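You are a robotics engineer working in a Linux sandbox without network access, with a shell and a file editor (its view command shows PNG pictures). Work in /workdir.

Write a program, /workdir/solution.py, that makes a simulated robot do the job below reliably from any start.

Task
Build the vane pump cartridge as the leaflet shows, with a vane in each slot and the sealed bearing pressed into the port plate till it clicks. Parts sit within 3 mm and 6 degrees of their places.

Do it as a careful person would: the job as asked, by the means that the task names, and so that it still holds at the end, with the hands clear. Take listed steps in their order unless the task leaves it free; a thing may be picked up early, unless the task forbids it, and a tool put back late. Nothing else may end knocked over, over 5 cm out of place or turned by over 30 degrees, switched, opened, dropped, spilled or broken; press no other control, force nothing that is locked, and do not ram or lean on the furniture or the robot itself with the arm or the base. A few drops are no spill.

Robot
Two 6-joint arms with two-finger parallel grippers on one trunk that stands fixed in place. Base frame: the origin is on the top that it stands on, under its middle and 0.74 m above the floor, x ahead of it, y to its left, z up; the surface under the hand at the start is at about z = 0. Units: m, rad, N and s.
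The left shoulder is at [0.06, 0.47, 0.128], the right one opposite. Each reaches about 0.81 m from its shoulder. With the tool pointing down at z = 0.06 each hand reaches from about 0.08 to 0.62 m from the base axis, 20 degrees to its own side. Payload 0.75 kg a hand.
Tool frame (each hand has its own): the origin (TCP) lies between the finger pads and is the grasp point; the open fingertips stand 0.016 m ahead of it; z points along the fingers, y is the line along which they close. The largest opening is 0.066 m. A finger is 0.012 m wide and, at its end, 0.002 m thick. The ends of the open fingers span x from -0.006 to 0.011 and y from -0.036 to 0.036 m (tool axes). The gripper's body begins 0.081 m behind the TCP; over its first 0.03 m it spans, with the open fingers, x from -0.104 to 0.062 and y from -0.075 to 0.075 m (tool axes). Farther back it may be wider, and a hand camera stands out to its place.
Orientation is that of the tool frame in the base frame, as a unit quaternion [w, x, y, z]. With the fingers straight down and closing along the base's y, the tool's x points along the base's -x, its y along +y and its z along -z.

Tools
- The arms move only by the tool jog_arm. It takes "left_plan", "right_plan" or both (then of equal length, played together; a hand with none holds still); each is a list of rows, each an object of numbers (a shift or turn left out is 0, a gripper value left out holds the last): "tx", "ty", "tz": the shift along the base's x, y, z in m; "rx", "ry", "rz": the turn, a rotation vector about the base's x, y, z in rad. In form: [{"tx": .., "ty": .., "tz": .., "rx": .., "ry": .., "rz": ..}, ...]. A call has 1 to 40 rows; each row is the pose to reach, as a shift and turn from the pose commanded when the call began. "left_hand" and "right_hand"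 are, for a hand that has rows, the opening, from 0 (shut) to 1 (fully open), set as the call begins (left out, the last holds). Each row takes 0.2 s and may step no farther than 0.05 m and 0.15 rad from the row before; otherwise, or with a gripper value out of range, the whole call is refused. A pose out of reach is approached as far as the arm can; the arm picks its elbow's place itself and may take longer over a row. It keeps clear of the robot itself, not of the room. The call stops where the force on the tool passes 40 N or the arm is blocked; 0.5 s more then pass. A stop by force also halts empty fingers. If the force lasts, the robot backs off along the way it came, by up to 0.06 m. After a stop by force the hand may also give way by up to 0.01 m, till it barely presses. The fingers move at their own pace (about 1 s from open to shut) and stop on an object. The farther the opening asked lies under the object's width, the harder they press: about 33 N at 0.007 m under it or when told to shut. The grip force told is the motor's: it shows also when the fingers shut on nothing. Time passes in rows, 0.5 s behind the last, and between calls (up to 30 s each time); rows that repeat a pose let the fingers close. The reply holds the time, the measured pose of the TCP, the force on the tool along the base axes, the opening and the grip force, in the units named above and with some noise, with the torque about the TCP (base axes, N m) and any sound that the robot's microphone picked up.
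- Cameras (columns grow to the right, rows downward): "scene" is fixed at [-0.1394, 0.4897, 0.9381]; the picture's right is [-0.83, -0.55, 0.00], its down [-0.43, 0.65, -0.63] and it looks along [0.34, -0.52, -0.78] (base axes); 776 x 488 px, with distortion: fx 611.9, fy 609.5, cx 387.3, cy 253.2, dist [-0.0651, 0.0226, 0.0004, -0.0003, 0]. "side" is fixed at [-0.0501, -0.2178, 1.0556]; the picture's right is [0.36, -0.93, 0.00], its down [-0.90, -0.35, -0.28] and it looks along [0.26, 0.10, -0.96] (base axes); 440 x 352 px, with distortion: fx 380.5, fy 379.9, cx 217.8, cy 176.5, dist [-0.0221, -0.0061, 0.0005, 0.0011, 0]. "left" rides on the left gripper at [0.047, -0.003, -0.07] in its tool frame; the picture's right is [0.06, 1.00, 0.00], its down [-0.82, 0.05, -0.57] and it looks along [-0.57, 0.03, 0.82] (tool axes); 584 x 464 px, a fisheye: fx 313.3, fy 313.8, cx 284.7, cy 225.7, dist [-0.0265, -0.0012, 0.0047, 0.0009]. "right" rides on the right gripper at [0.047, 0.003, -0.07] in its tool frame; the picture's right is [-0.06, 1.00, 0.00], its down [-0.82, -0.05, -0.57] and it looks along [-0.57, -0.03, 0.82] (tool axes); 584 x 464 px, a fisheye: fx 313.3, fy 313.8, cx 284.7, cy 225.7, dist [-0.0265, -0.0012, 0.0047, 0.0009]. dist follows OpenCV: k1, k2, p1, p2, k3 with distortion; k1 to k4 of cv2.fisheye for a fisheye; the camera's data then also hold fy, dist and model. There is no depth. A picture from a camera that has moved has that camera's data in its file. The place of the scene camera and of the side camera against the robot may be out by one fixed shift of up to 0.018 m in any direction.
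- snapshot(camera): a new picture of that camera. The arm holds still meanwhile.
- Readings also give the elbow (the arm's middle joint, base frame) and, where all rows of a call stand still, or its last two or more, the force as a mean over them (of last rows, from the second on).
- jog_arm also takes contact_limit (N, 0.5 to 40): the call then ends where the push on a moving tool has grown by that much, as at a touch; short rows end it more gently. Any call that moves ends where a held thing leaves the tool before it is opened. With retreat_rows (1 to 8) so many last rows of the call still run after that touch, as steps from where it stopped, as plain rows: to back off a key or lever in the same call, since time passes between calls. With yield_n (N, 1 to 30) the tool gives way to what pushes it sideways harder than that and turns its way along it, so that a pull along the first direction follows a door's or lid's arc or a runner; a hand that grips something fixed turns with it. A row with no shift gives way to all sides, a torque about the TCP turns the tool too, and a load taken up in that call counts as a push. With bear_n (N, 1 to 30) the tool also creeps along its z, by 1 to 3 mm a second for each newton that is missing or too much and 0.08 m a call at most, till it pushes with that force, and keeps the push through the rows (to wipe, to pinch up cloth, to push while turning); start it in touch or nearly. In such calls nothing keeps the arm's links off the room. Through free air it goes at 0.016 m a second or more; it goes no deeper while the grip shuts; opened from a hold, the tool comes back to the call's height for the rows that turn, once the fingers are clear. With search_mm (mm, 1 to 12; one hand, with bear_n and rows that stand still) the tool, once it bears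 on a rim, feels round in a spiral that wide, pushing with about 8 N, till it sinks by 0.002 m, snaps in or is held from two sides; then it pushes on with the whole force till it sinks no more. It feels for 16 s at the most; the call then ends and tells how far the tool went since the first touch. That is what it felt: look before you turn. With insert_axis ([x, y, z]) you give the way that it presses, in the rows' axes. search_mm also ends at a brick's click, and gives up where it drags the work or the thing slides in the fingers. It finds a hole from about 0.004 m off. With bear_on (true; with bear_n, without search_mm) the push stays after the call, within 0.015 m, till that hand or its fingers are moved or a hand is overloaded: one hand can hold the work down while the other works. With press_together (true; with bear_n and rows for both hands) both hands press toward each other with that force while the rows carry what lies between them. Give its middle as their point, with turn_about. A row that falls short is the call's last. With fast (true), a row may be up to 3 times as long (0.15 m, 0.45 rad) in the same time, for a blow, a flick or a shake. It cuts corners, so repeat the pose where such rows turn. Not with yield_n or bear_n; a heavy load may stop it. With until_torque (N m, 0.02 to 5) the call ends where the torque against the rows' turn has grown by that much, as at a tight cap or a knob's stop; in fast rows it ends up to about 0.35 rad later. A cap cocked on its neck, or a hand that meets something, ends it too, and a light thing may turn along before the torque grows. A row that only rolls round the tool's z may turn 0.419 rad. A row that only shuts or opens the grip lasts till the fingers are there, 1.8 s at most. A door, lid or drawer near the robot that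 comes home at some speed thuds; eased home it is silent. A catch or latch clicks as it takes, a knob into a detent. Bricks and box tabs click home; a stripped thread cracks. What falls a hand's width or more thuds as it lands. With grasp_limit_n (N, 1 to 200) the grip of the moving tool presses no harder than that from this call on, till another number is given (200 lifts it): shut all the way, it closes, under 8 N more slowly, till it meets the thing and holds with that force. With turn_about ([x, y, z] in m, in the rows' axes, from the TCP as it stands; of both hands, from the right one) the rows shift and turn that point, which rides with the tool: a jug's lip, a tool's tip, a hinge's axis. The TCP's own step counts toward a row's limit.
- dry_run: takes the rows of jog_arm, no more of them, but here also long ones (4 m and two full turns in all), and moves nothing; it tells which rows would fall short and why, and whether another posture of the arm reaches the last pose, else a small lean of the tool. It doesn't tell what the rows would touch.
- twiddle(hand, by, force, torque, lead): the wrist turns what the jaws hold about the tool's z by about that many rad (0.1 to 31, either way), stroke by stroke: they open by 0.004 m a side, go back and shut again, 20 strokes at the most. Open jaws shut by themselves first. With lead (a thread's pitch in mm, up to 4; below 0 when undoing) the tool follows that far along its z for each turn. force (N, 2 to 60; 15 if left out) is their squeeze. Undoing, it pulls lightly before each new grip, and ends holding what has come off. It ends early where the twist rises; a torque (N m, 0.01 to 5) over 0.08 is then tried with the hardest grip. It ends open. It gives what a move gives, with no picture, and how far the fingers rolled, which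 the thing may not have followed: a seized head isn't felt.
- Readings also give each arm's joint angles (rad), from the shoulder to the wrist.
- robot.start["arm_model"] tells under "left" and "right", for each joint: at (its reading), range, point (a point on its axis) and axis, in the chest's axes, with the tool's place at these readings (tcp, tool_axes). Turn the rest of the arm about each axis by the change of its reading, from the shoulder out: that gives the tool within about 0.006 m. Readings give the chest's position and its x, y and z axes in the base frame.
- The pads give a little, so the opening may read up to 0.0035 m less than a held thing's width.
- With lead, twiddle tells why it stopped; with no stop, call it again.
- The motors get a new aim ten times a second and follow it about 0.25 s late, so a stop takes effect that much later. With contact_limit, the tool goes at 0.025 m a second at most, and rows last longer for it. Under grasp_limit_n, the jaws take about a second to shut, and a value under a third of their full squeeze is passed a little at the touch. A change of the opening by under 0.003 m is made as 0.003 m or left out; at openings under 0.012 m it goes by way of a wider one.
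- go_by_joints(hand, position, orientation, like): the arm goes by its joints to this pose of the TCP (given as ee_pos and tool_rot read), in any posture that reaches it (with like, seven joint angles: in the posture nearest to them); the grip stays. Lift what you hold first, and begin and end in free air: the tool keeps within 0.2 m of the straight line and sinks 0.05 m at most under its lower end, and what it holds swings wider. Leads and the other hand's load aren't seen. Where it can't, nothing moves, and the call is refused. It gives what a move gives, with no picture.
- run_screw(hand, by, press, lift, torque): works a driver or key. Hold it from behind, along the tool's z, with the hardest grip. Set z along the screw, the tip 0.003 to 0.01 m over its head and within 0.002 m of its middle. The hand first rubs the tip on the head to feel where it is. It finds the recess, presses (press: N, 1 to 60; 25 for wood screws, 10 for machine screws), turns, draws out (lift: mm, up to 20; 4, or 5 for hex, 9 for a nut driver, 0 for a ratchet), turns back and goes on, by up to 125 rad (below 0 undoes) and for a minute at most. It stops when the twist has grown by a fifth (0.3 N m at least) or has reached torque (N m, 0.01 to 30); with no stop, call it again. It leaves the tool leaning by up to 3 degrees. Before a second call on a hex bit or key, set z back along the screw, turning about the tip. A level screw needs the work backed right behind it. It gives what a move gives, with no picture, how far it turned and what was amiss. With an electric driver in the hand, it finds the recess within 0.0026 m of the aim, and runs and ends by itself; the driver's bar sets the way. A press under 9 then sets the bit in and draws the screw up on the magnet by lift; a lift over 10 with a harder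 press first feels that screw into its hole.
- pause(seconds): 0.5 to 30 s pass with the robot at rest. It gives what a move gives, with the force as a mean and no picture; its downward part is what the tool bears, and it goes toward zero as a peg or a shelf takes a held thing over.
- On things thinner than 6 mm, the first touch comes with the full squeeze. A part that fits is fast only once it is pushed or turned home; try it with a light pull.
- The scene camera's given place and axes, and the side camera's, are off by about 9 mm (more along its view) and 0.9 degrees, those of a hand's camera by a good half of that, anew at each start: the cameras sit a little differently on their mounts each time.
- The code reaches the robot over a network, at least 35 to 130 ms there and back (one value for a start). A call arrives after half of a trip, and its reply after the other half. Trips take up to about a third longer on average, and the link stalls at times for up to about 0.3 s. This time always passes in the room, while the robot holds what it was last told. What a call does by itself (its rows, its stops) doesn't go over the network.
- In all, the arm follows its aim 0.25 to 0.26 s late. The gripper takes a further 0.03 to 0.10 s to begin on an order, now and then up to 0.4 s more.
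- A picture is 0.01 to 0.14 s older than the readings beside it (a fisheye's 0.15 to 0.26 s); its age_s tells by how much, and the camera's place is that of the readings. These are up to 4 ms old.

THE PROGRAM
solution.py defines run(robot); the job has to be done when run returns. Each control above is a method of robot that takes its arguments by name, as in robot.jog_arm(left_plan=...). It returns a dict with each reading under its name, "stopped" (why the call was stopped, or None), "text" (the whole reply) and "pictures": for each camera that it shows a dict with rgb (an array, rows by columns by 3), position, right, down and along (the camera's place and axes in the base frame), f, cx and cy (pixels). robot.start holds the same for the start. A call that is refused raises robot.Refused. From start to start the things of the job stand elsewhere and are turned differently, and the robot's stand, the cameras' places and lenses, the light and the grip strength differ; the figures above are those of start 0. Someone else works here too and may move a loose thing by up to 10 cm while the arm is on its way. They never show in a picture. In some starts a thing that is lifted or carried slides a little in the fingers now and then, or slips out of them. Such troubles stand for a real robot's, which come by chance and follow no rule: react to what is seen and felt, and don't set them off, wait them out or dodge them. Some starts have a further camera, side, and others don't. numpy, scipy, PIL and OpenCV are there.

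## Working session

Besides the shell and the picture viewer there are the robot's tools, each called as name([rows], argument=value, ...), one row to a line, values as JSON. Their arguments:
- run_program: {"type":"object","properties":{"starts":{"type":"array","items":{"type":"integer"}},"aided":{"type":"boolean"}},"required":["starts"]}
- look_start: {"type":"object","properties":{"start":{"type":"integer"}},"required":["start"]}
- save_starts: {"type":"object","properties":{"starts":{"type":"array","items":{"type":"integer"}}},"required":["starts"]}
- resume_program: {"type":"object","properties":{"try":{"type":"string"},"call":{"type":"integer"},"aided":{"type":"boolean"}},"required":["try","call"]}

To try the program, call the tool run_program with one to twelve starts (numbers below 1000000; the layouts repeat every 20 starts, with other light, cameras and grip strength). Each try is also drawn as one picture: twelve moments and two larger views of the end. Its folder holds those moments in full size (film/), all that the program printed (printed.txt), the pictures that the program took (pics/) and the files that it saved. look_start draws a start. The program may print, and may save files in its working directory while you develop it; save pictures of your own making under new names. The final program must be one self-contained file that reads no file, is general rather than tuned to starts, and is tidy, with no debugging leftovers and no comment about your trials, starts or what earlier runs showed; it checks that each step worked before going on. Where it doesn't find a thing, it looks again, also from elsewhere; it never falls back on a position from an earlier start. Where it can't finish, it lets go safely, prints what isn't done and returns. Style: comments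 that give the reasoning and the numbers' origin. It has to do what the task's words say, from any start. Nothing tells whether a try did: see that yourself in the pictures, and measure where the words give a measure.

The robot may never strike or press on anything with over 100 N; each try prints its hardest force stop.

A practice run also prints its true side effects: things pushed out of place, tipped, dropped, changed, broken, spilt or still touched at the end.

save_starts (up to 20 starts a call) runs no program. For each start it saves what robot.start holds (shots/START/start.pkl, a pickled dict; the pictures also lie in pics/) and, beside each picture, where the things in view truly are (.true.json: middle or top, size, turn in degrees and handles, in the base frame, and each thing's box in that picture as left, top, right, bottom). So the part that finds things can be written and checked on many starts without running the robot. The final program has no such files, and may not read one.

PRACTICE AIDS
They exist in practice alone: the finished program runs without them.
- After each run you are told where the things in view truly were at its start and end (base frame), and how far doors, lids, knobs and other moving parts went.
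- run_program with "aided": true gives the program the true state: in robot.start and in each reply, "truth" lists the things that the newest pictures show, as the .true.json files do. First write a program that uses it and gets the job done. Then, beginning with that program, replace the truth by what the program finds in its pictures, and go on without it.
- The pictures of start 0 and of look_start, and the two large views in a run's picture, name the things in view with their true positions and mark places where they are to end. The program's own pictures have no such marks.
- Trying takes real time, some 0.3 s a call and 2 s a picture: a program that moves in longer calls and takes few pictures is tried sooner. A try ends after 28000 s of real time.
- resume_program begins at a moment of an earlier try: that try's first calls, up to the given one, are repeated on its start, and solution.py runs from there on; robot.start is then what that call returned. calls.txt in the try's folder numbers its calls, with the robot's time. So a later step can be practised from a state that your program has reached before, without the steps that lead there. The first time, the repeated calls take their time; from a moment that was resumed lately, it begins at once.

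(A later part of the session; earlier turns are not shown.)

```bash
cd /workdir/dev; cat p1_geom.py p2_vision.py
```

```text
"""Builds the vane pump cartridge: cam ring, rotor, six vanes, port plate, bearing.

The fits have a few tenths of a millimetre of play, while the arms' readings are off by
millimetres and degrees.  So everything is measured with the hand cameras, by fitting
edge models of the parts to the pictures, and each part is steered relative to its seat.
"""
from collections import Counter
from functools import lru_cache
from itertools import chain, product

import cv2
import numpy as np
from scipy.optimize import least_squares
from scipy.spatial import ConvexHull
from scipy.spatial.transform import Rotation

MM = 1e-3
DEG = np.pi / 180
UNITS = np.repeat([MM, DEG], 3)        # of a shift and a turn
UP = np.array([0.0, 0.0, 1.0])


# --------------------------------------------------------------------------------------
# Rigid motions, as 4 x 4 matrices in metres
# --------------------------------------------------------------------------------------

def pose(turn=None, place=None):
    T = np.eye(4)
    if turn is not None:
        T[:3, :3] = turn
    if place is not None:
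        T[:3, 3] = place
    return T


def inverse(T):
    return pose(T[:3, :3].T, -T[:3, :3].T @ T[:3, 3])


def apply(T, points):
    return np.asarray(points) @ T[:3, :3].T + T[:3, 3]


def rot(vector):
    return cv2.Rodrigues(np.array(vector, float))[0]


def rotvec(T):
    return Rotation.from_matrix(T[:3, :3]).as_rotvec()


def shift(x=0.0, y=0.0, z=0.0):
    return pose(None, [x, y, z])


def spin(angle):
    return pose(rot([0, 0, angle]))


def pitch(angle):
    return pose(rot([0, angle, 0]))


def twist(x):
    """The pose with shift x[:3] and rotation vector x[3:]."""
    return pose(rot(x[3:6]), x[:3])


def untwist(T):
    return np.r_[T[:3, 3], rotvec(T)]


def yaw_of(T):
    return np.arctan2(T[1, 0], T[0, 0])


def tilt_of(T):
    return np.arccos(np.clip(T[2, 2], -1, 1))


def wrap(angle, period=2 * np.pi):
    return (angle + period / 2) % period - period / 2


def norm(v):
    return float(np.linalg.norm(v))


def rigid(T):
    """T without the skew that rounding leaves, which would grow as poses are chained."""
    u, _, vt = np.linalg.svd(T[:3, :3])
    return pose(u @ vt, T[:3, 3])


def levelled(T):
    """T set upright, if it is so within what a fit can tell."""
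    return pose(spin(yaw_of(T))[:3, :3], T[:3, 3]) if tilt_of(T) < 5 * DEG else T


def blend(A, B, t):
    """The pose a fraction t of the way from A to B."""
    return pose(rot(t * rotvec(B @ inverse(A))) @ A[:3, :3], A[:3, 3] + t * (B[:3, 3] - A[:3, 3]))


# --------------------------------------------------------------------------------------
# Edge models.  Sizes are in mm, as measured from close pictures of the parts from many
# sides.  A part's frame has its origin in the middle of its underside, z up.
# --------------------------------------------------------------------------------------

def arc(radius, z, n, at=(0, 0), span=(0, 360), radius_y=None):
    """n points and their tangents along a level circle or ellipse."""
    ry = radius if radius_y is None else radius_y
    a = (span[0] + (span[1] - span[0]) * (np.arange(n) + 0.5) / n) * DEG
    tangent = np.c_[-radius * np.sin(a), ry * np.cos(a), np.zeros(n)]
    return np.c_[at[0] + radius * np.cos(a), at[1] + ry * np.sin(a), np.full(n, z),
                 tangent / np.linalg.norm(tangent, axis=1)[:, None]]


def line(a, b, n):
    a, b = np.array(a, float), np.array(b, float)
    t = (np.arange(n)[:, None] + 0.5) / n
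    return np.c_[a + t * (b - a), np.tile((b - a) / norm(b - a), (n, 1))]


def rectangle(a, b, z, na, nb, corner=0.0):
    return np.vstack([line((corner - a, s * b, z), (a - corner, s * b, z), na) for s in (1, -1)]
                     + [line((s * a, corner - b, z), (s * a, b - corner, z), nb) for s in (1, -1)])


def moved(edges, T):
    return np.c_[apply(T, edges[:, :3] * MM) / MM, edges[:, 3:] @ T[:3, :3].T]


def repeated(edges, times):
    """The edges, repeated evenly round the z axis."""
    return np.vstack([moved(edges, spin(2 * np.pi * k / times)) for k in range(times)])


def ports(z):
    """The two kidney-shaped oil ports that both brass plates have."""
    ends = [line((22.3 * np.cos(a), 22.3 * np.sin(a), z), (28.9 * np.cos(a), 28.9 * np.sin(a), z), 3)
            for a in (-65.8 * DEG, -34.1 * DEG)]
    return repeated(np.vstack([arc(r, z, 6, span=(-65.8, -34.1)) for r in (22.3, 28.9)] + ends), 2)


def bore(angle):
    """The radius of the cam ring's oval bore, at that angle from the line of its holes."""
    return 1 / np.hypot(np.cos(angle) / 29.05, np.sin(angle) / 32.8)


def in_cylinder(P, radius, z0, z1, x=0.0):
    return ((P[..., 0] - x) ** 2 + P[..., 1] ** 2 < radius ** 2) & (P[..., 2] > z0) & (P[..., 2] < z1)


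def in_box(P, a, b, z0, z1):
    return (abs(P[..., 0]) < a) & (abs(P[..., 1]) < b) & (P[..., 2] > z0) & (P[..., 2] < z1)


class Model:
    """What can be seen of a thing.

    top: level edges seen from anywhere above, for searching.  more: further edges.
    posts: upright cylinders (radius, z0, z1, x, points), whose outline depends on the view.
    solid: tells which points are inside; a little undersize, so that no edge hides itself.
    period: the turn about z after which the thing looks the same (0: any).
    disc: whether it is round, seen from above.  rests: other ways in which it can lie.
    ledges: the heights of its faces on which a fallen part may come to lie.
    """

    def __init__(self, name, top, more=(), posts=(), solid=None, period=0.0, disc=False, rests=(), ledges=()):
        self.name, self.ledges = name, ledges
        self.top = np.vstack(top)
        self.edges = np.vstack([self.top, *more])
        self.posts, self.solid, self.period = posts, solid, period
        self.disc, self.rests = disc, [np.eye(4), *rests]
        self.low, self.high = self.edges[:, :3].min(0), self.edges[:, :3].max(0)
        self.middle = (self.low + self.high) / 2 * MM
        # Points all over the thing (m), to keep the hand away from.
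        self.cloud = np.vstack([self.edges] + [arc(r, z, 10, at=(x, 0)) for r, z0, z1, x, _ in posts
                                               for z in np.linspace(z0, z1 + 2, 9)])[:, :3] * MM

    def covers(self, P):
        """Whether points (mm) lie over or under the thing."""
        if self.disc:
            return np.hypot(P[..., 0], P[..., 1]) < self.high[0]
        return ((P[..., :2] > self.low[:2]) & (P[..., :2] < self.high[:2])).all(-1)

    def outline(self, eye):
        parts = [self.edges]
        for radius, z0, z1, x, n in self.posts:
            towards = np.arctan2(eye[1], eye[0] - x)
            aside = np.arccos(radius / max(np.hypot(eye[1], eye[0] - x), radius))
            for a in (towards - aside, towards + aside):
                foot = (x + radius * np.cos(a), radius * np.sin(a))
                parts.append(line((*foot, z0), (*foot, z1), n))
        return np.vstack(parts)


class Vane(Model):
    """A vane, with those lengths along x, y and z.  It is black, so only its outline shows: that
    of a block with edges chamfered by 1 mm."""

    def __init__(self, *size):
        half = np.array(size) / 2
        self.corners = np.array([signs * (half - 1 + face) + [0, 0, half[2]]
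                                 for signs in product((1, -1), repeat=3) for face in np.eye(3)])
        self.hull = ConvexHull(self.corners)
        super().__init__("vane", [rectangle(*half[:2], z, 5, 3) for z in (0, half[2], size[2])], period=np.pi,
                         solid=lambda P: in_box(P, *(half[:2] - 0.7), 0.7, size[2] - 0.7))

    def outline(self, eye):
        front = self.hull.equations @ [*eye, 1] > 0
        rim = [self.corners[np.delete(self.hull.simplices[facet], k)]
               for facet, k in zip(*np.nonzero(front[:, None] & ~front[self.hull.neighbors]))]
        return np.vstack([line(a, b, max(int(norm(b - a)), 5)) for a, b in rim if norm(b - a) > 2])


class Toppled(Model):
    """A round part that lies on its rim, its top towards +x.  standing: those of its edges that
    look the same however far it has rolled; lying: their pose."""

    def __init__(self, standing, lying, rests):
        self.standing, self.lying = standing, lying
        edges = self.outline(1000 * UP)
        upper = edges[:, 2] > lying[2, 3] / MM - 1
        super().__init__(standing.name, [edges[upper]], [edges[~upper]], period=2 * np.pi, rests=rests,
                         solid=lambda P: standing.solid(apply(inverse(lying), P * MM) / MM))

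    def outline(self, eye):
        return moved(self.standing.outline(apply(inverse(self.lying), eye * MM) / MM), self.lying)


class Group:
    """Things that stand on one another, as one model in the frame of the first."""

    def __init__(self, things):
        self.members = [(t.model, inverse(things[0].T) @ t.T) for t in things]
        self.middle = things[0].model.middle

    def outline(self, eye):
        return np.vstack([moved(model.outline(apply(inverse(T), eye * MM) / MM), T) for model, T in self.members])

    def solid(self, P):
        return np.any([model.solid(apply(inverse(T), P * MM) / MM) for model, T in self.members], 0)


DECK = 46.0          # the face of the fixture's brass plate, over the bench
PIN_X, PIN_TOP = 35.5, 83.0
RING_H = 24.0
STUB, ROTOR_FACE, SHAFT_TOP = 14.0, 38.0, 72.0
PLATE_H, BOSS_TOP, SEAT_FLOOR = 6.0, 19.0, 14.0
BEARING_H = 10.0
VANE_W, VANE_T, VANE_H = 14.0, 4.8, 24.0
VANE_R = 20.2        # a seated vane's middle, from the rotor's axis
RACK_FLOOR, RACK_PITCH = 4.0, 32.0


def fixture_solid(P):
    return (in_cylinder(P, 41.6, 0, DECK - 0.6) | in_cylinder(P, 43.6, 0, 35) | in_cylinder(P, 50.1, 0, 21.5)
            | in_box(P, 69.5, 69.5, 0, 9.7) | in_cylinder(abs(P), 2.7, 0, PIN_TOP - 2, PIN_X)
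            | in_cylinder(abs(P) - [58.7, 58.7, 0], 6, 0, 17))


def ring_solid(P):
    return in_cylinder(P, 41.5, 0.3, RING_H - 0.4) & ((P[..., 0] / 29.4) ** 2 + (P[..., 1] / 33.2) ** 2 > 1)


def rotor_solid(P):
    return in_cylinder(P, 26.3, STUB + 0.3, ROTOR_FACE - 0.3) | in_cylinder(P, 5.6, 0.5, SHAFT_TOP - 1)


def plate_solid(P):
    return (in_cylinder(P, 41.6, 0.3, PLATE_H - 0.3)
            | in_cylinder(P, 17.3, 1, BOSS_TOP - 0.4) & ~in_cylinder(P, 15.4, SEAT_FLOOR - 0.4, BOSS_TOP + 1))


FIXTURE = Model(
    "fixture",
    top=[arc(42, DECK - 0.3, 110), arc(6.4, DECK - 1, 16), ports(DECK), rectangle(69.9, 69.9, 10.05, 36, 36, 3),
         repeated(arc(8.45, 10.45, 12, at=(58.75, 58.75)), 4)],
    more=[arc(50.6, 21.9, 70), arc(42, 38.15, 60), rectangle(70, 70, -0.5, 30, 30, 3)],
    posts=[(3, DECK + 1, PIN_TOP - 3, s * PIN_X, 14) for s in (1, -1)],
    solid=fixture_solid, period=np.pi, ledges=(10, DECK, PIN_TOP))
RING = Model(
    "cam ring",
    top=[arc(42, RING_H, 110), arc(29.05, RING_H, 90, radius_y=32.8), repeated(arc(3.55, RING_H, 14, at=(PIN_X, 0)), 2)],
    posts=[(42, 2, RING_H - 2, 0, 8)], solid=ring_solid, period=np.pi, disc=True, ledges=(RING_H,))
ROTOR = Model(
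    "rotor",
    top=[repeated(np.vstack([arc(27, ROTOR_FACE, 10, span=(8, 52)), line((12.5, -2, ROTOR_FACE), (12.5, 2, ROTOR_FACE), 2)]
                            + [line((13.5, y, ROTOR_FACE), (25.8, y, ROTOR_FACE), 7) for y in (3.05, -3.05)]), 6)],
    more=[repeated(np.vstack([arc(27, STUB + 1, 6, span=(8, 52))]
                             + [line((26.8, y, STUB + 2), (26.8, y, ROTOR_FACE - 1), 6) for y in (2.65, -2.65)]), 6)],
    posts=[(27, STUB + 2, ROTOR_FACE - 1, 0, 8), (5.9, ROTOR_FACE + 1, SHAFT_TOP - 2, 0, 18)],
    solid=rotor_solid, period=np.pi / 3, disc=True,
    rests=[shift(z=2.8 * MM) @ pitch(33 * DEG)])           # tipped off its stub, onto its rim
PLATE = Model(
    "port plate",
    top=[arc(42, PLATE_H, 110), repeated(arc(3.35, PLATE_H, 14, at=(PIN_X - 0.3, 0)), 2), ports(PLATE_H),
         arc(18, BOSS_TOP - 0.7, 44), arc(15.2, BOSS_TOP, 30), arc(6.6, SEAT_FLOOR - 0.3, 16)],
    more=[arc(42, 0.7, 70)], solid=plate_solid, period=np.pi, disc=True, ledges=(PLATE_H,))
BEARING = Model(
    "bearing",
    top=[arc(14, BEARING_H - 1, 36), arc(11.9, BEARING_H, 44), arc(8.5, BEARING_H, 36), arc(6.15, BEARING_H, 24)],
    more=[arc(14, 0.3, 30)], posts=[(14, 1, BEARING_H - 1, 0, 5)],
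    solid=lambda P: in_cylinder(P, 13.6, 0.3, BEARING_H - 1.1) | in_cylinder(P, 12, 0.3, BEARING_H - 0.3), disc=True)
RACK = Model(
    "vane rack",
    top=[rectangle(99.7, 19.9, 12, 80, 16)], more=[rectangle(99.7, 19.9, 0, 40, 8)],
    solid=lambda P: in_box(P, 99.3, 19.5, 0.3, 11.7), period=np.pi, ledges=(12,))
BLOCK = Model(
    "rotor block",
    top=[rectangle(35, 35, 16, 24, 24), arc(6.5, 16, 16)], more=[rectangle(35, 35, 0, 16, 16)],
    solid=lambda P: in_box(P, 34.6, 34.6, 0.3, 15.7), period=np.pi / 2, ledges=(16,))
VANE = Vane(VANE_W, VANE_T, VANE_H)
FLAT_VANE, EDGEWISE_VANE = Vane(VANE_H, VANE_W, VANE_T), Vane(VANE_H, VANE_T, VANE_W)
TOPPLED_ROTOR = Toppled(
    Model("rotor", [arc(26.8, STUB + 0.3, 70), arc(26.8, ROTOR_FACE - 0.3, 70), arc(5.6, 0.3, 14), arc(5.6, SHAFT_TOP - 0.3, 14)],
          posts=[*ROTOR.posts, (5.9, 1, STUB - 1, 0, 6)], solid=rotor_solid),
    lying=shift(z=27 * MM) @ pitch(90 * DEG) @ shift(z=-(STUB + ROTOR_FACE) / 2 * MM),
    rests=[shift(z=6.3 * MM) @ pitch(32 * DEG)])           # further over, onto the end of its shaft
# For each way in which a part that has fallen over may lie: the part, and how it is turned to stand.
FALLEN = {model: (VANE, shift(z=VANE_H / 2 * MM) @ spin(yaw * DEG) @ pitch(-90 * DEG) @ shift(*-model.middle))
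          for model, yaw in ((FLAT_VANE, 90), (EDGEWISE_VANE, 0))}
FALLEN[TOPPLED_ROTOR] = (ROTOR, inverse(TOPPLED_ROTOR.lying))
# The leaflet's frame is in the middle of its lower edge, x pointing to its back.
LEAFLET_SLOPE = np.array([186.0, 0, 265.0])
LEAFLET = Model("leaflet", [line(t * LEAFLET_SLOPE - [0, 210, 0], t * LEAFLET_SLOPE + [0, 210, 0], 30) for t in np.linspace(0, 1, 20)])
# The robot's own mast: its foot, its joint and its pole, which leans back.
MAST = Model("mast", [arc(54, z, 30) for z in (10, 25, 40)] + [arc(42, z, 24) for z in (55, 70, 85, 100)]
             + [arc(25, z, 16, at=(0.2 * (100 - z), 0)) for z in range(115, 400, 15)], disc=True)
# And the foot of each arm, with the turret on it.
FOOT = Model("foot", [arc(108, 5, 60)] + [arc(70, z, 36) for z in range(20, 170, 15)], disc=True)


def finger_model(width):
    """The outlines of the two fingers in the tool's frame, at that opening (mm)."""
    edges = []
    for s in (1, -1):
        h = 1.023 * width / 2           # touching the deck shows the readings to be that much small
        edges += [line((-3.0, s * (h + 0.15), 14), (-24.9, s * (h + 6.26), -46.4), 40),
                  line((8.2, s * (h + 3.25), 14), (14.15, s * (h + 16.14), -15.7), 30),
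                  line((-1, s * (h - 0.12), 16), (6, s * (h - 0.12), 16), 8)]
    return Model("fingers", edges)


# --------------------------------------------------------------------------------------
# Pictures, and fitting the models to them
# --------------------------------------------------------------------------------------

class View:
    """A picture with its lens and its colour gradients.

    T is the camera's pose in the base frame; free marks the pixels that no finger covers.
    """

    def __init__(self, picture):
        self.rgb = picture["rgb"]
        self.h, self.w = self.rgb.shape[:2]
        self.f = np.array([picture["f"], picture.get("fy", picture["f"])])
        self.c = np.array([picture["cx"], picture["cy"]])
        self.k = np.r_[picture.get("dist", ()), np.zeros(5)]
        self.fisheye = picture.get("model") == "fisheye"
        self.T = rigid(pose(np.c_[picture["right"], picture["down"], picture["along"]], picture["position"]))
        self.free = np.ones((self.h, self.w), bool)
        # Steel and bench are about equally bright, so two colour differences join the brightness.
        r, g, b = np.moveaxis(self.rgb.astype(np.float32), 2, 0)
        self.channels = cv2.GaussianBlur(np.dstack([(r + g + b) / 3, 1.2 * (g - r), 0.8 * (b - (r + g) / 2)]), (0, 0), 0.8)

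    def project(self, P):
        """Pixels of points given in the camera's frame."""
        k = self.k
        if self.fisheye:
            r = np.hypot(P[..., 0], P[..., 1]) + 1e-12
            t = np.arctan2(r, P[..., 2])
            bent = t * (1 + t ** 2 * (k[0] + t ** 2 * (k[1] + t ** 2 * (k[2] + t ** 2 * k[3]))))
            return P[..., :2] * (bent / r)[..., None] * self.f + self.c
        xy = P[..., :2] / np.maximum(P[..., 2:], 1e-3)
        r2 = np.minimum((xy ** 2).sum(-1, keepdims=True), 2.0)
        return xy * (1 + r2 * (k[0] + r2 * k[1])) * self.f + self.c

    def ray(self, uv):
        """The direction of a pixel; the lens's few per cent of distortion do not matter here."""
        xy = (np.asarray(uv) - self.c) / self.f
        d = norm(xy) + 1e-12
        t = d if self.fisheye else np.arctan(d)
        return np.r_[xy / d * np.sin(t), np.cos(t)]

    def sees(self, uv):
        i = np.round(uv).astype(int)
        inside = (i[..., 0] > 4) & (i[..., 0] < self.w - 5) & (i[..., 1] > 4) & (i[..., 1] < self.h - 5)
        return inside & self.free[i[..., 1].clip(0, self.h - 1), i[..., 0].clip(0, self.w - 1)]

    def colours(self, T, points):
        """The colours at those of a thing's points (mm) that are in view."""
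        uv = self.project(apply(inverse(self.T) @ T, np.asarray(points)[:, :3] * MM))
        i = np.round(uv[self.sees(uv)]).astype(int)
        return self.rgb[i[:, 1], i[:, 0]].astype(float)

    def brassiness(self, T, points):
        """The share of those points that show brass.  Its red is twice its blue, while the
        bench and all other things are about grey."""
        colours = self.colours(T, points)
        return float((colours[:, 0] > 1.45 * colours[:, 2] + 3).sum()) / max(len(colours), 1)

    def blackness(self, brightness):
        """From 0 to 1.  A vane has 0.2 to 0.7 of the brightness of the bench, which fills most
        of a picture."""
        return np.clip(3 - brightness / (0.3 * np.median(self.channels[self.free, 0])), 0, 1)

    # These two take 9 MB a view, so they are kept only for the view in use.
    @lru_cache(maxsize=1)
    def gradients(self):
        return gradients(self.channels)

    @lru_cache(maxsize=1)
    def field(self):
        return cv2.GaussianBlur(edge_field(*self.gradients(), self.free), (0, 0), 1.5)

    def nearest_edges(self, uv, normal, reach):
        """Along each normal, the best edge within reach (px): its offset and a weight up to 1."""
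        steps = np.arange(-reach - 1, reach + 1.01, 0.5)
        at = (uv[:, None] + steps[None, :, None] * normal[:, None]).astype(np.float32)
        gx, gy = (cv2.remap(g, at[..., 0], at[..., 1], cv2.INTER_CUBIC) for g in self.gradients())
        nx, ny = normal[:, 0, None, None], normal[:, 1, None, None]
        across = np.linalg.norm(gx * nx + gy * ny, axis=2)
        strength = np.maximum(across - np.linalg.norm(gy * nx - gx * ny, axis=2), 0)
        strength[:, 1:-1] *= (across[:, 1:-1] >= across[:, :-2]) & (across[:, 1:-1] > across[:, 2:])
        strength[:, [0, -1]] = 0
        # Grain gives gradients of 1 to 2 grey levels a pixel, a part's edge 4 and more.
        j = (strength / (strength + 4) * np.exp(-(steps / reach) ** 2)).argmax(1).clip(1, len(steps) - 2)
        i = np.arange(len(uv))
        before, peak, after = across[i, j - 1], across[i, j], across[i, j + 1]
        between = np.clip(0.5 * (before - after) / np.minimum(before - 2 * peak + after, -1e-6), -1, 1)
        return steps[j] + 0.5 * between, strength[i, j] ** 2 / (strength[i, j] ** 2 + 9)


def gradients(image):
    return cv2.Scharr(image, cv2.CV_32F, 1, 0) / 32, cv2.Scharr(image, cv2.CV_32F, 0, 1) / 32


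def edge_field(gx, gy, valid):
    """Cosine and sine of twice the edge's direction, fading out for faint edges."""
    xx, yy, xy = (gx * gx).sum(2), (gy * gy).sum(2), (gx * gy).sum(2)
    return np.dstack([xx - yy, 2 * xy]) * (valid / (xx + yy + 12)).astype(np.float32)[..., None]


def visible_edges(view, model, T, others=()):
    """The model's edge points (m) that the view shows, with their pixels and normals there.

    others: (model, pose) of further things that may stand in the way.
    """
    seen = inverse(view.T) @ T
    eye = inverse(seen)[:3, 3] / MM
    edges = model.outline(eye)
    uv = view.project(apply(seen, edges[:, :3] * MM))
    keep = view.sees(uv)
    edges, uv = edges[keep], uv[keep]
    sight = eye - edges[:, :3]
    sight /= np.linalg.norm(sight, axis=1)[:, None]
    trail = edges[:, None, :3] + sight[:, None] * np.arange(1.5, 90, 2.0)[None, :, None]
    keep = np.ones(len(edges), bool)
    for other, where in [(model, T), *others]:
        if other.solid:
            keep &= ~other.solid(apply(inverse(where) @ T, trail * MM) / MM).any(1)
    edges, uv = edges[keep], uv[keep]
    along = view.project(apply(seen, (edges[:, :3] + 0.1 * edges[:, 3:]) * MM)) - uv
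    along /= np.linalg.norm(along, axis=1)[:, None] + 1e-12
    return edges[:, :3] * MM, uv, np.c_[along[:, 1], -along[:, 0]]


class Fit:
    """A pose measured in a view.  score: the share of the visible edge points that lie on an
    edge of the picture; count: their number; information: the pose's inverse covariance."""

    def __init__(self, view, T, score=0.0, count=0, information=None):
        self.view, self.seen = view, inverse(view.T) @ T
        self.score, self.count, self.information = score, count, information

    @property
    def T(self):
        return self.view.T @ self.seen


def fit(view, model, T, spread, others=(), reach=6, prior=None):
    """Moves the model from T till its edges lie on the picture's.

    spread: how far (3 shifts in mm, 3 turns in degrees; the model's axes) it may lie from
    prior, or else from T.  The search narrows from reach pixels to 1.5.
    """
    prior = T if prior is None else prior
    pull = np.diag(1 / (np.asarray(spread) * np.repeat([MM, DEG], 3)) ** 2)
    to_camera = inverse(view.T)
    for r in [r for r in (14, 10, 8, 6, 4, 3, 2) if r <= reach] + [1.5, 1.5]:
        P, uv, normal = visible_edges(view, model, T, others)
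        if len(P) < 12:
            return Fit(view, T)
        offset, weight = view.nearest_edges(uv, normal, r)
        target = (uv * normal).sum(1) + offset
        for _ in range(3):
            nudged = np.array([apply(to_camera @ T @ N, P) for N in NUDGES])
            errors = (view.project(nudged) * normal).sum(2) - target
            error, slope = errors[0], (errors[1:] - errors[0]).T / 1e-5
            w = weight / (1 + (error / (0.35 * r)) ** 2)
            # Neighbouring points err alike, so each counts as good to a pixel only, or worse
            # while the search is still wide.
            information = slope.T @ (slope * w[:, None]) / (r / 1.5)
            drift = untwist(inverse(prior) @ T)
            T = T @ twist(-np.linalg.solve(information + pull, slope.T @ (w * error) / (r / 1.5) + pull @ drift))
    return Fit(view, T, float((weight * (abs(error) < 1.2)).mean()), len(P), information)


NUDGES = [np.eye(4)] + [twist(1e-5 * e) for e in np.eye(6)]


def doubled(normal):
    """Normals in the form that edge_field has: cosine and sine of twice their angle."""
    return np.c_[normal[:, 0] ** 2 - normal[:, 1] ** 2, 2 * normal.prod(1)]


def further_turn(view, model, T):
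    """How far, up to 20 degrees, a round part is turned from T about its axis.  Its rim fits at
    any turn, so only the edges that run across it count: those of its holes and slots."""
    radial = abs((model.top[:, :2] * model.top[:, 3:5]).sum(1)) > 0.3 * np.hypot(*model.top[:, :2].T)
    marks = Model(model.name, [model.top[radial]], solid=model.solid)

    def agreement(angle):
        _, uv, normal = visible_edges(view, marks, T @ spin(angle))
        i = np.round(uv).astype(int)
        return (view.field()[i[:, 1], i[:, 0]] * doubled(normal)).sum()

    # One hole in its place gives 6 to 9, chance up to 2.
    return max(np.arange(-20, 21) * DEG, key=lambda angle: agreement(angle) - 10 * abs(angle))


def slide(view, model, T, reach, others=()):
    """Slides the model's outline over the picture by up to reach pixels, to where it fits best."""
    _, uv, normal = visible_edges(view, model, T, others)
    if len(uv) < 12:
        return Fit(view, T)
    low = np.floor(uv.min(0)).astype(int)
    cell = np.round(uv).astype(int) - low
    stencil = np.zeros((cell[:, 1].max() + 1, cell[:, 0].max() + 1, 2), np.float32)
    np.add.at(stencil, (cell[:, 1], cell[:, 0]), doubled(normal))
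    field = cv2.copyMakeBorder(view.field(), reach, reach, reach, reach, cv2.BORDER_CONSTANT)
    window = field[low[1]:low[1] + stencil.shape[0] + 2 * reach, low[0]:low[0] + stencil.shape[1] + 2 * reach]
    _, best, _, at = cv2.minMaxLoc(cv2.matchTemplate(window, stencil, cv2.TM_CCORR))
    middle = uv.mean(0)
    swing = pose(rot(np.cross(view.ray(middle), view.ray(middle + at - reach))))
    moved = apply(view.T @ swing @ inverse(view.T) @ T, model.middle) - apply(T, model.middle)
    return Fit(view, pose(None, moved) @ T, best / len(uv), len(uv))


def fit_best(view, model, guesses, spread, reach, others=(), keep=3):
    """Slides each guess into place, fits the most promising ones and returns the best fit."""
    slid = sorted(((slide(view, model, T, reach, others), T) for T in guesses), key=lambda s: -s[0].score)
    fits = [fit(view, model, s.T, spread, others, prior=T) for s, T in slid[:keep]]
    return max(fits, key=lambda f: f.score)


def turned(T, period, step):
    """T at turns about its z, step degrees apart, over one period."""
    return [T @ spin(a) for a in np.arange(0, max(period, 1e-6) - 1e-9, step * DEG)]


class Plan:
    """A picture redrawn as a plan of the bench at any height, to search for things on."""
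    CELL = 1.5 * MM

    def __init__(self, view):
        # Farther off than the camera is high, things are too foreshortened to search for.
        eye = view.T[:3, 3]
        middle, half = eye[:2] + 0.5 * eye[2] * view.T[:2, 2], eye[2]
        self.x, self.y = np.meshgrid(*(np.arange(c - half, c + half, self.CELL, dtype=np.float32) for c in middle))
        self.view, self.levels = view, {}

    def level(self, z):
        if z not in self.levels:
            view = self.view
            P = apply(inverse(view.T), np.dstack([self.x, self.y, np.full_like(self.x, z * MM)]))
            uv = view.project(P).astype(np.float32)
            valid = cv2.erode((view.sees(uv) & (P[..., 2] > 0)).astype(np.uint8), np.ones((3, 3), np.uint8))
            image = cv2.GaussianBlur(cv2.remap(view.channels, uv[..., 0], uv[..., 1], cv2.INTER_LINEAR), (0, 0), 0.6)
            self.levels[z] = cv2.GaussianBlur(edge_field(*gradients(image), valid), (0, 0), 0.9)
        return self.levels[z]

    def match(self, edges):
        """How well level edges (mm) fit when centred on each cell."""
        half = int(np.hypot(edges[:, 0], edges[:, 1]).max() * MM / self.CELL) + 2
        heights = np.round(edges[:, 2] / 6) * 6
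        score = np.zeros(self.x.shape, np.float32)
        for height in np.unique(heights):
            some = edges[heights == height]
            cell = np.round(some[:, :2] * MM / self.CELL).astype(int) + half
            stencil = np.zeros((2 * half + 1, 2 * half + 1, 2), np.float32)
            np.add.at(stencil, (cell[:, 1], cell[:, 0]), np.c_[some[:, 4] ** 2 - some[:, 3] ** 2, -2 * some[:, 3] * some[:, 4]])
            field = cv2.copyMakeBorder(self.level(height), *[half] * 4, cv2.BORDER_CONSTANT)
            score += cv2.matchTemplate(field, stencil, cv2.TM_CCORR)
        return score / len(edges)

    def under(self, model, T):
        """The cells that a thing covers."""
        return model.covers(apply(inverse(T), np.dstack([self.x, self.y, np.zeros_like(self.x)])) / MM)

    def search(self, model, rest, cells):
        """The two likeliest (score, pose) of the model lying as in pose rest on one of the cells."""
        edges = repeated(model.top, 17) if model.disc else model.top
        if model.disc:
            yaws = [0.0] if tilt_of(rest) < DEG else np.arange(0, 360, 30) * DEG
        else:
            yaws = np.arange(0, model.period, 6 / norm(model.high[:2]))     # its corners move by 6 mm a step
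        best, best_yaw = np.full(cells.shape, -1.0), np.zeros(cells.shape)
        for yaw in yaws:
            score = self.match(moved(edges, spin(yaw) @ rest))
            better = cells & (score > best)
            best[better], best_yaw[better] = score[better], yaw
        found = []
        for _ in range(2):
            i, j = np.unravel_index(best.argmax(), best.shape)
            found.append((best[i, j], shift(self.x[i, j], self.y[i, j]) @ spin(best_yaw[i, j]) @ rest))
            cv2.circle(best, (int(j), int(i)), 16, -1.0, -1)
        return found
```

```bash
cd /workdir/dev; cat p3_arm.py
```

```text
# --------------------------------------------------------------------------------------
# The arms
# --------------------------------------------------------------------------------------

# Link sizes and joint ranges as robot.start["arm_model"] gives them.
UPPER_ARM, ELBOW_OFFSET, FOREARM, HAND = 0.3, 0.05955, 0.3, 0.1998
FULL_REACH = np.hypot(UPPER_ARM, ELBOW_OFFSET) + FOREARM
JOINT_LOW = np.array([-3.054, -1.815, 0.035, -3.054, -1.833, -3.054])
JOINT_HIGH = np.array([3.054, 1.222, 3.107, 3.054, 2.199, 3.054])
# A joint's reading falls short of its command by the sag under the arm's weight and by half
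# its friction band; both measured by coming to one pose from either side (degrees, a joint;
# SAG and BAND_GROWTH per N m).
SAG = np.array([0, 0.155, 0.19, 0, 0, 0]) * DEG
BAND = np.array([0.19, 0.21, 0.21, 0.16, 0.08, 0.32]) * DEG
BAND_GROWTH = np.array([0, 0.063, 0.063, 0, 0, 0]) * DEG
MAX_OPENING = 66.0
TIP = np.array([2.6, 0, 16]) * MM                 # the middle of the fingers' ends, in the tool's frame
PADS = shift(*TIP - [0, 0, 7 * MM])               # the middle of what they grip with
DOWN = pose(np.diag([-1.0, 1.0, -1.0]))           # fingers down, the camera looking along +x


class Setback(Exception):
    """A step went wrong in a way that starting it afresh may mend."""


class Unfinished(Exception):
    """The job can't be finished."""


def turn_y(a):
    c, s = np.cos(a), np.sin(a)
    return np.array([[c, 0, s], [0, 1, 0], [-s, 0, c]])


def turn_z(a):
    c, s = np.cos(a), np.sin(a)
    return np.array([[c, -s, 0], [s, c, 0], [0, 0, 1]])


def off_the_mast(T, distance=0.2):
    """T moved out to that distance from the mast; at 0.2 m the hand can turn freely."""
    return shift(*(T[:2, 3] * max(min(distance, 0.2) / norm(T[:2, 3]) - 1, 0))) @ T


class Arm:
    """One arm with its gripper and camera.  Poses are true ones, as far as calibrated."""

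    def __init__(self, robot, side):
        self.robot, self.side = robot, side
        self.sense = 1 if side == "right" else -1          # the left arm's upright axes are mirrored
        self.shoulder = np.array([0.06, -0.47 * self.sense, 0.128])
        self.reply = robot.start
        self.aim = self.read_pose()                        # the pose last commanded
        self.errors = np.zeros(16)                         # see joint_errors and tool_at
        self.mount = inverse(self.aim) @ View(robot.start["pictures"][side]).T
        self.heard = ""
        self.wanted = self.q                               # the joint readings last asked for
        self.heading = np.zeros(6)                         # the way each joint last turned, -1 to 1
        self.lead, self.landings = np.zeros(6), 0          # what landing here has shown the command to lack
        self.intent, self.snags = self.aim, []             # where it is to work, and where that has failed

    # ---- kinematics

    def links(self, q):
        """Joint places, joint axes and the tool's pose at joint angles q."""
        base = turn_z(self.sense * q[0])
        fore = base @ turn_y(q[1] + q[2])
        rolled = fore @ turn_z(self.sense * q[3])
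        hand = rolled @ turn_y(q[4])
        elbow = self.shoulder + base @ turn_y(q[1]) @ [ELBOW_OFFSET, 0, UPPER_ARM]
        wrist = elbow + FOREARM * fore[:, 2]
        axes = [self.sense * UP, base[:, 1], base[:, 1], self.sense * fore[:, 2], rolled[:, 1], self.sense * hand[:, 2]]
        return (np.array([self.shoulder, self.shoulder, elbow, wrist, wrist, wrist]), np.array(axes),
                pose(hand @ turn_z(self.sense * q[5]), wrist + HAND * hand[:, 2]))

    def forward(self, q):
        return self.links(q)[2]

    def stretch(self, T):
        return norm(T[:3, 3] - HAND * T[:3, 2] - self.shoulder)

    def backward(self, T):
        """The joint angles for a tool pose, elbow up; out of reach, those that come nearest."""
        wrist = T[:3, 3] - HAND * T[:3, 2] - self.shoulder
        upper, d = FULL_REACH - FOREARM, min(norm(wrist), FULL_REACH - 0.002)
        bend = np.arccos((d * d - upper ** 2 - FOREARM ** 2) / (2 * upper * FOREARM))
        kink = np.arctan2(ELBOW_OFFSET, UPPER_ARM)
        lift = (np.arctan2(np.hypot(*wrist[:2]), wrist[2]) - kink
                - np.arctan2(FOREARM * np.sin(bend), upper + FOREARM * np.cos(bend)))
        swing = np.arctan2(wrist[1], wrist[0])
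        R = (turn_z(swing) @ turn_y(lift + bend + kink)).T @ T[:3, :3]
        return np.array([self.sense * swing, lift, bend + kink, self.sense * np.arctan2(R[1, 2], R[0, 2]),
                         np.arccos(np.clip(R[2, 2], -1, 1)), self.sense * np.arctan2(R[2, 1], -R[2, 0])])

    def weight_torques(self, q):
        """Guessed at 0.8 kg a link; the factors fitted to these torques make up for the guess."""
        places, axes, tool = self.links(q)
        middles = [(places[1] + places[2]) / 2, (places[2] + places[3]) / 2, (places[3] + tool[:3, 3]) / 2]
        torques = np.zeros(6)
        for j, first in ((1, 0), (2, 1), (3, 2), (4, 2)):
            lever = sum(middles[first:]) - (3 - first) * places[j]
            torques[j] = 0.8 * 9.81 * (lever[0] * axes[j, 1] - lever[1] * axes[j, 0])
        return torques

    def joint_errors(self, q, errors):
        """True minus read joint angles: an offset each, and four joints' give under the weight."""
        return errors[:6] + np.r_[0, errors[6:10], 0] * self.weight_torques(q)

    def tool_at(self, q, errors=None):
        errors = self.errors if errors is None else errors
        return self.forward(q + self.joint_errors(q, errors)) @ twist(errors[10:])

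    def joints_for(self, T):
        """The readings at which the tool is truly at T."""
        q = self.backward(T @ inverse(twist(self.errors[10:])))
        return q - self.joint_errors(q - self.joint_errors(q, self.errors), self.errors)

    def reaches(self, T):
        """Whether T is in reach, with room for corrections and away from a straight wrist."""
        if self.stretch(T) > FULL_REACH - 0.008:
            return False
        q = self.joints_for(T)
        return bool(np.all(q > JOINT_LOW + 0.1) and np.all(q < JOINT_HIGH - 0.1) and q[4] > 0.35 and q[2] > 0.5)

    def pulled_in(self, T):
        """T, or if it is out of reach the nearest pose at its height that is not."""
        for _ in range(3):              # the wrist bends only so far
            q = self.backward(T)
            T = pose(rot(min(JOINT_HIGH[4] - 0.12 - q[4], 0) * self.links(q)[1][4]) @ T[:3, :3], T[:3, 3])
        wrist = T[:3, 3] - HAND * T[:3, 2] - self.shoulder
        keep = np.sqrt(max((FULL_REACH - 0.014) ** 2 - wrist[2] ** 2, 0.01)) / norm(wrist[:2])
        return shift(*(min(keep - 1, 0) * wrist[:2])) @ T

    def raised(self, T, height):
        """T, higher by that much (m), as far as the arm can."""
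        T = shift(z=height) @ T
        return T if self.reaches(T) else self.pulled_in(T)

    # ---- readings

    def receive(self, reply):
        self.reply = reply
        self.heard += str(reply.get("heard", ""))

    def read_pose(self):
        w, x, y, z = self.reply[self.side + "_tool_rot"]
        return pose(Rotation.from_quat([x, y, z, w]).as_matrix(), self.reply[self.side + "_ee_pos"])

    @property
    def q(self):
        return self.backward(self.read_pose())

    @property
    def tool(self):
        return self.tool_at(self.q)

    @property
    def opening(self):
        return self.reply[self.side + "_grip_width"] / MM

    # ---- moving

    def take_command(self):
        """Commands the present pose outright, as rows only count from the last command."""
        self.aim = self.read_pose()
        try:
            self.receive(self.robot.go_by_joints(
                hand=self.side, position=self.reply[self.side + "_ee_pos"],
                orientation=self.reply[self.side + "_tool_rot"], like=self.reply[self.side + "_joint angles"]))
        except self.robot.Refused:
            pass                        # the command is then the pose that was reached, to some millimetres
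        self.wanted = self.q

    def call(self, aims, **options):
        """One jog_arm through the given commanded poses; tells why, if it ended early."""
        rows = [dict(zip(("tx", "ty", "tz", "rx", "ry", "rz"),
                         map(float, np.r_[T[:3, 3] - self.aim[:3, 3], rotvec(T @ inverse(self.aim))]))) for T in aims]
        try:
            self.receive(self.robot.jog_arm(**{self.side + "_plan": rows}, **options))
        except self.robot.Refused as refusal:
            raise Setback(refusal) from None
        self.aim = aims[-1]
        stopped = self.reply["stopped"] or next((key for key in self.reply if "out of reach" in key), None)
        if stopped:
            self.take_command()
        return stopped

    def command_for(self, q):
        """The pose to command so that the joints come to read q."""
        self.heading = np.clip(self.heading + (q - self.wanted) / (0.15 * DEG), -1, 1)
        self.wanted = q
        torques = self.weight_torques(q)
        return self.forward(q - SAG * torques + (BAND + BAND_GROWTH * abs(torques)) * self.heading + self.lead)

    def follow(self, path, hold=1):
        """Goes through the joint readings in path, one a row."""
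        aims = [self.aim]
        for q in path:
            a, b = aims[-1], self.command_for(q)
            n = int(max(norm(b[:3, 3] - a[:3, 3]) / 0.048, norm(rotvec(b @ inverse(a))) / 0.145)) + 1
            aims += [blend(a, b, (k + 1) / n) for k in range(n)]
        aims = aims[1:] + aims[-1:] * hold
        while aims:
            # A row's turn is counted from the call's start and has to stay under half a turn.
            n = next((k for k, T in enumerate(aims[:40]) if norm(rotvec(T @ inverse(self.aim))) > 2.9), 40)
            stopped = self.call(aims[:n])
            if stopped:
                raise Setback(stopped)
            aims = aims[n:]

    @property
    def target(self):
        return self.tool_at(self.wanted)

    def swing(self, a, b, step):
        """Joint readings from pose a to b, starting and ending gently, clear of the mast.  The
        hand turns about the upright, so what it holds stays level, and that way round in which
        the last joint has room."""
        qa, qb = self.joints_for(a), self.joints_for(b)
        yaws = [np.arctan2(-T[0, 1], T[1, 1]) for T in (a, b)]
        turn = self.sense * ((qb - qa)[0] - (qb - qa)[5])
        turn += wrap(yaws[1] - yaws[0] - turn)
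        leans = [spin(-yaw) @ T for yaw, T in zip(yaws, (a, b))]
        n = int(1.5 * max(norm(b[:3, 3] - a[:3, 3]) / step, abs(qb - qa).max() / min(0.16, 6 * step))) + 1
        path = []
        for t in np.arange(1, n) / n:
            t = t * t * (3 - 2 * t)
            T = spin(yaws[0] + t * turn) @ blend(*leans, t)
            T[:3, 3] = a[:3, 3] + t * (b[:3, 3] - a[:3, 3])
            q = self.joints_for(self.pulled_in(off_the_mast(T, min(norm(a[:2, 3]), norm(b[:2, 3])))))
            even = qa[5] + t * (qb[5] - qa[5])
            path.append(np.r_[q[:5], np.clip(even + wrap(q[5] - even), -2.98, 2.98)])
        return path + [qb]

    def move(self, *goals, step=0.04, hold=2):
        """Goes through the goals at up to step metres a row."""
        poses = [self.target, *goals]
        self.lead, self.landings = np.zeros(6), 0
        self.follow([q for a, b in zip(poses, poses[1:]) if norm(untwist(inverse(a) @ b)) > 1e-4
                     for q in self.swing(a, b, step)] or [self.wanted], hold)

    def travel(self, goal, height, step=0.04):
        """Goes to goal with the fingertips at that height or more on the way."""
        ends = [self.raised(T, max(height - apply(T, TIP)[2], 0)) for T in (self.target, goal)]
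        self.move(ends[0], off_the_mast(ends[0]), off_the_mast(ends[1]), ends[1], goal, step=step)

    def straight(self, a, b):
        """Joint readings from a to b in even rows of about 4 mm: the arm follows these
        smoothly, while it ignores much shorter ones or jumps at them."""
        n = max(round(norm(b[:3, 3] - a[:3, 3]) / 0.004), 1)
        return [self.joints_for(blend(a, b, (k + 1) / n)) for k in range(n)]

    def glide(self, dz, hold=1):
        """Goes straight up by dz (mm), or down."""
        self.follow(self.straight(self.target, shift(z=dz * MM) @ self.target), hold)

    def lag(self):
        """How far (mm) the hand is above where it is wanted."""
        return (self.tool - self.target)[2, 3] / MM

    def sink(self, depth, give=8):
        """Goes down by depth (mm), or till it is held up by give (mm).  The arm pushes with
        about 2 N for each millimetre that it is held up."""
        free = self.lag()
        while depth > 1 and self.lag() - free < give:
            step = min(depth if depth < 11 else 8, give + 3 - max(self.lag() - free, 0))
            depth -= step
            self.glide(-step)
            log('  sink %.1f lag %.1f' % (step, self.lag() - free), (self.tool - self.target)[:2, 3] / MM, self.reply[self.side + '_force'])

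    def feel(self):
        """Feels round for the hole that the held part has just missed, and follows it down."""
        if not self.call([self.aim] * 2, bear_n=5, search_mm=4, insert_axis=[0, 0, -1]):
            self.take_command()         # the search has moved the command, by an unknown amount

    def rise(self, height):
        """Takes the push off, and goes up by height (mm) from where the hand is."""
        top = self.target[2, 3] + (height + max(self.lag(), 0)) * MM

        def go():
            way = top - self.target[2, 3]
            self.follow([self.joints_for(self.raised(self.target, z)) for z in np.linspace(0, way, max(round(way / 0.004), 1) + 1)[1:]], hold=0)

        try:
            go()
        except Setback:             # coming off a thing that was pressed counts as losing it
            go()

    def land(self, T, rise):
        """Comes down on T from rise (mm) above it.

        Friction makes small corrections hit or miss, but the same approach ends about 0.5 mm
        from the same place.  So each correction is a new landing, the joints that rest on the way
        down coming from one side each time.
        """
        top, here = shift(z=rise * MM) @ T, self.target
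        up = shift(z=max(top[2, 3] - here[2, 3], 0)) @ here
        q = self.joints_for(top)
        hook = [q - t * np.array([1.0, 0, 0, 0.6, 0, 1.5]) * DEG for t in (1, 1, 0.5, 0, 0)]
        path = self.swing(here, up, 0.015) if up[2, 3] > here[2, 3] else []
        if norm(untwist(inverse(up) @ top) / UNITS) > 6:
            path += self.swing(up, top, 0.02)
        self.follow(path + hook + self.straight(top, T), hold=2)
        log('  land', self.landings, (self.tool - T)[:3, 3] / MM)
        if norm((self.tool - T)[:3, 3]) > 0.012:
            self.take_command()
            raise Setback("something is in the hand's way")
        # The lead is the mean of what the landings lacked; load and friction make up to 1.5 degrees.
        self.landings += 1
        self.lead = np.clip(self.lead + (self.wanted - self.q) / (self.landings + 0.2), -1.5 * DEG, 1.5 * DEG)

    def grip(self, opening, rows=6):
        """Sets the opening (mm), the arm holding still."""
        self.call([self.aim] * rows, **{self.side + "_hand": float(np.clip(opening / MAX_OPENING, 0, 1))})

    # ---- looking

    def facing(self, point, yaw, lean, distance, angle=21 * DEG):
        """The tool pose from which the camera sees the point at that distance, and at that
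        angle from the tool's axis.  At 21 degrees the picture is clearest of the fingers."""
        R = (spin(yaw) @ pitch(lean) @ DOWN)[:3, :3]
        return pose(R, point - R @ (distance * np.array([-np.sin(angle), 0, np.cos(angle)]) + self.mount[:3, 3]))

    def look(self):
        """A picture from the hand's camera, with the fingers masked."""
        view = View(self.robot.snapshot(camera=self.side)["pictures"][self.side])
        view.q, view.opening = self.q, self.opening
        view.arm, view.T = self, self.tool @ self.mount
        view.free = self.unhidden(view)
        return view

    def unhidden(self, view):
        """False on the fingers, and outside the lens's circle."""
        hidden = np.zeros((view.h, view.w), np.uint8)
        for s in (1, -1):
            corners = (np.array(FINGER) + [0, 1.023 * view.opening / 2, 0]) * [1, s, 1] * MM
            for hull in (corners[:8], corners[4:]):
                between = np.concatenate([hull[:, None] * t + hull[None] * (1 - t) for t in (0.2, 0.5, 1)]).reshape(-1, 3)
                uv = view.project(apply(inverse(self.mount), between))
                cv2.fillConvexPoly(hidden, cv2.convexHull(np.round(uv).astype(np.int32)), 1)
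        v, u = np.ogrid[:view.h, :view.w]
        hidden[np.hypot(u - view.c[0], v - view.c[1]) > 322] = 1
        return cv2.dilate(hidden, cv2.getStructuringElement(cv2.MORPH_ELLIPSE, (7, 7))) == 0

    def find_mount(self):
        """Measures where the camera sits from the open fingers' outlines.  The given place is
        off by up to about 12 mm, the given direction by half a degree."""
        view = View(self.robot.snapshot(camera=self.side)["pictures"][self.side])
        view.T = self.mount
        fingers = finger_model(self.opening)
        guesses = [pose(None, d * MM * self.mount[:3, 2]) for d in range(-16, 17, 4)]
        found = fit_best(view, fingers, guesses, (6, 6, 6, 0.3, 0.3, 0.3), 45)
        if found.score > 0.6:
            self.mount = inverse(found.T) @ self.mount
        return found.score > 0.6


# A finger's corners (mm; x, y from its inner face at the tip, z): at the tip, at the foot of
# the knuckle, and at its root.
FINGER = [(-2.4, 0, 16), (7.7, 0, 16), (7.7, 2.2, 16), (-2.4, 2.2, 16),
          (-14, 3, -17), (14.3, 3, -17), (14.3, 16.7, -17), (-14, 16.7, -17),
          (22, 3, -30), (24, 29, -26), (-34, 8, -70), (15, 4, -70), (15, 30, -70), (-34, 30, -70)]
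```

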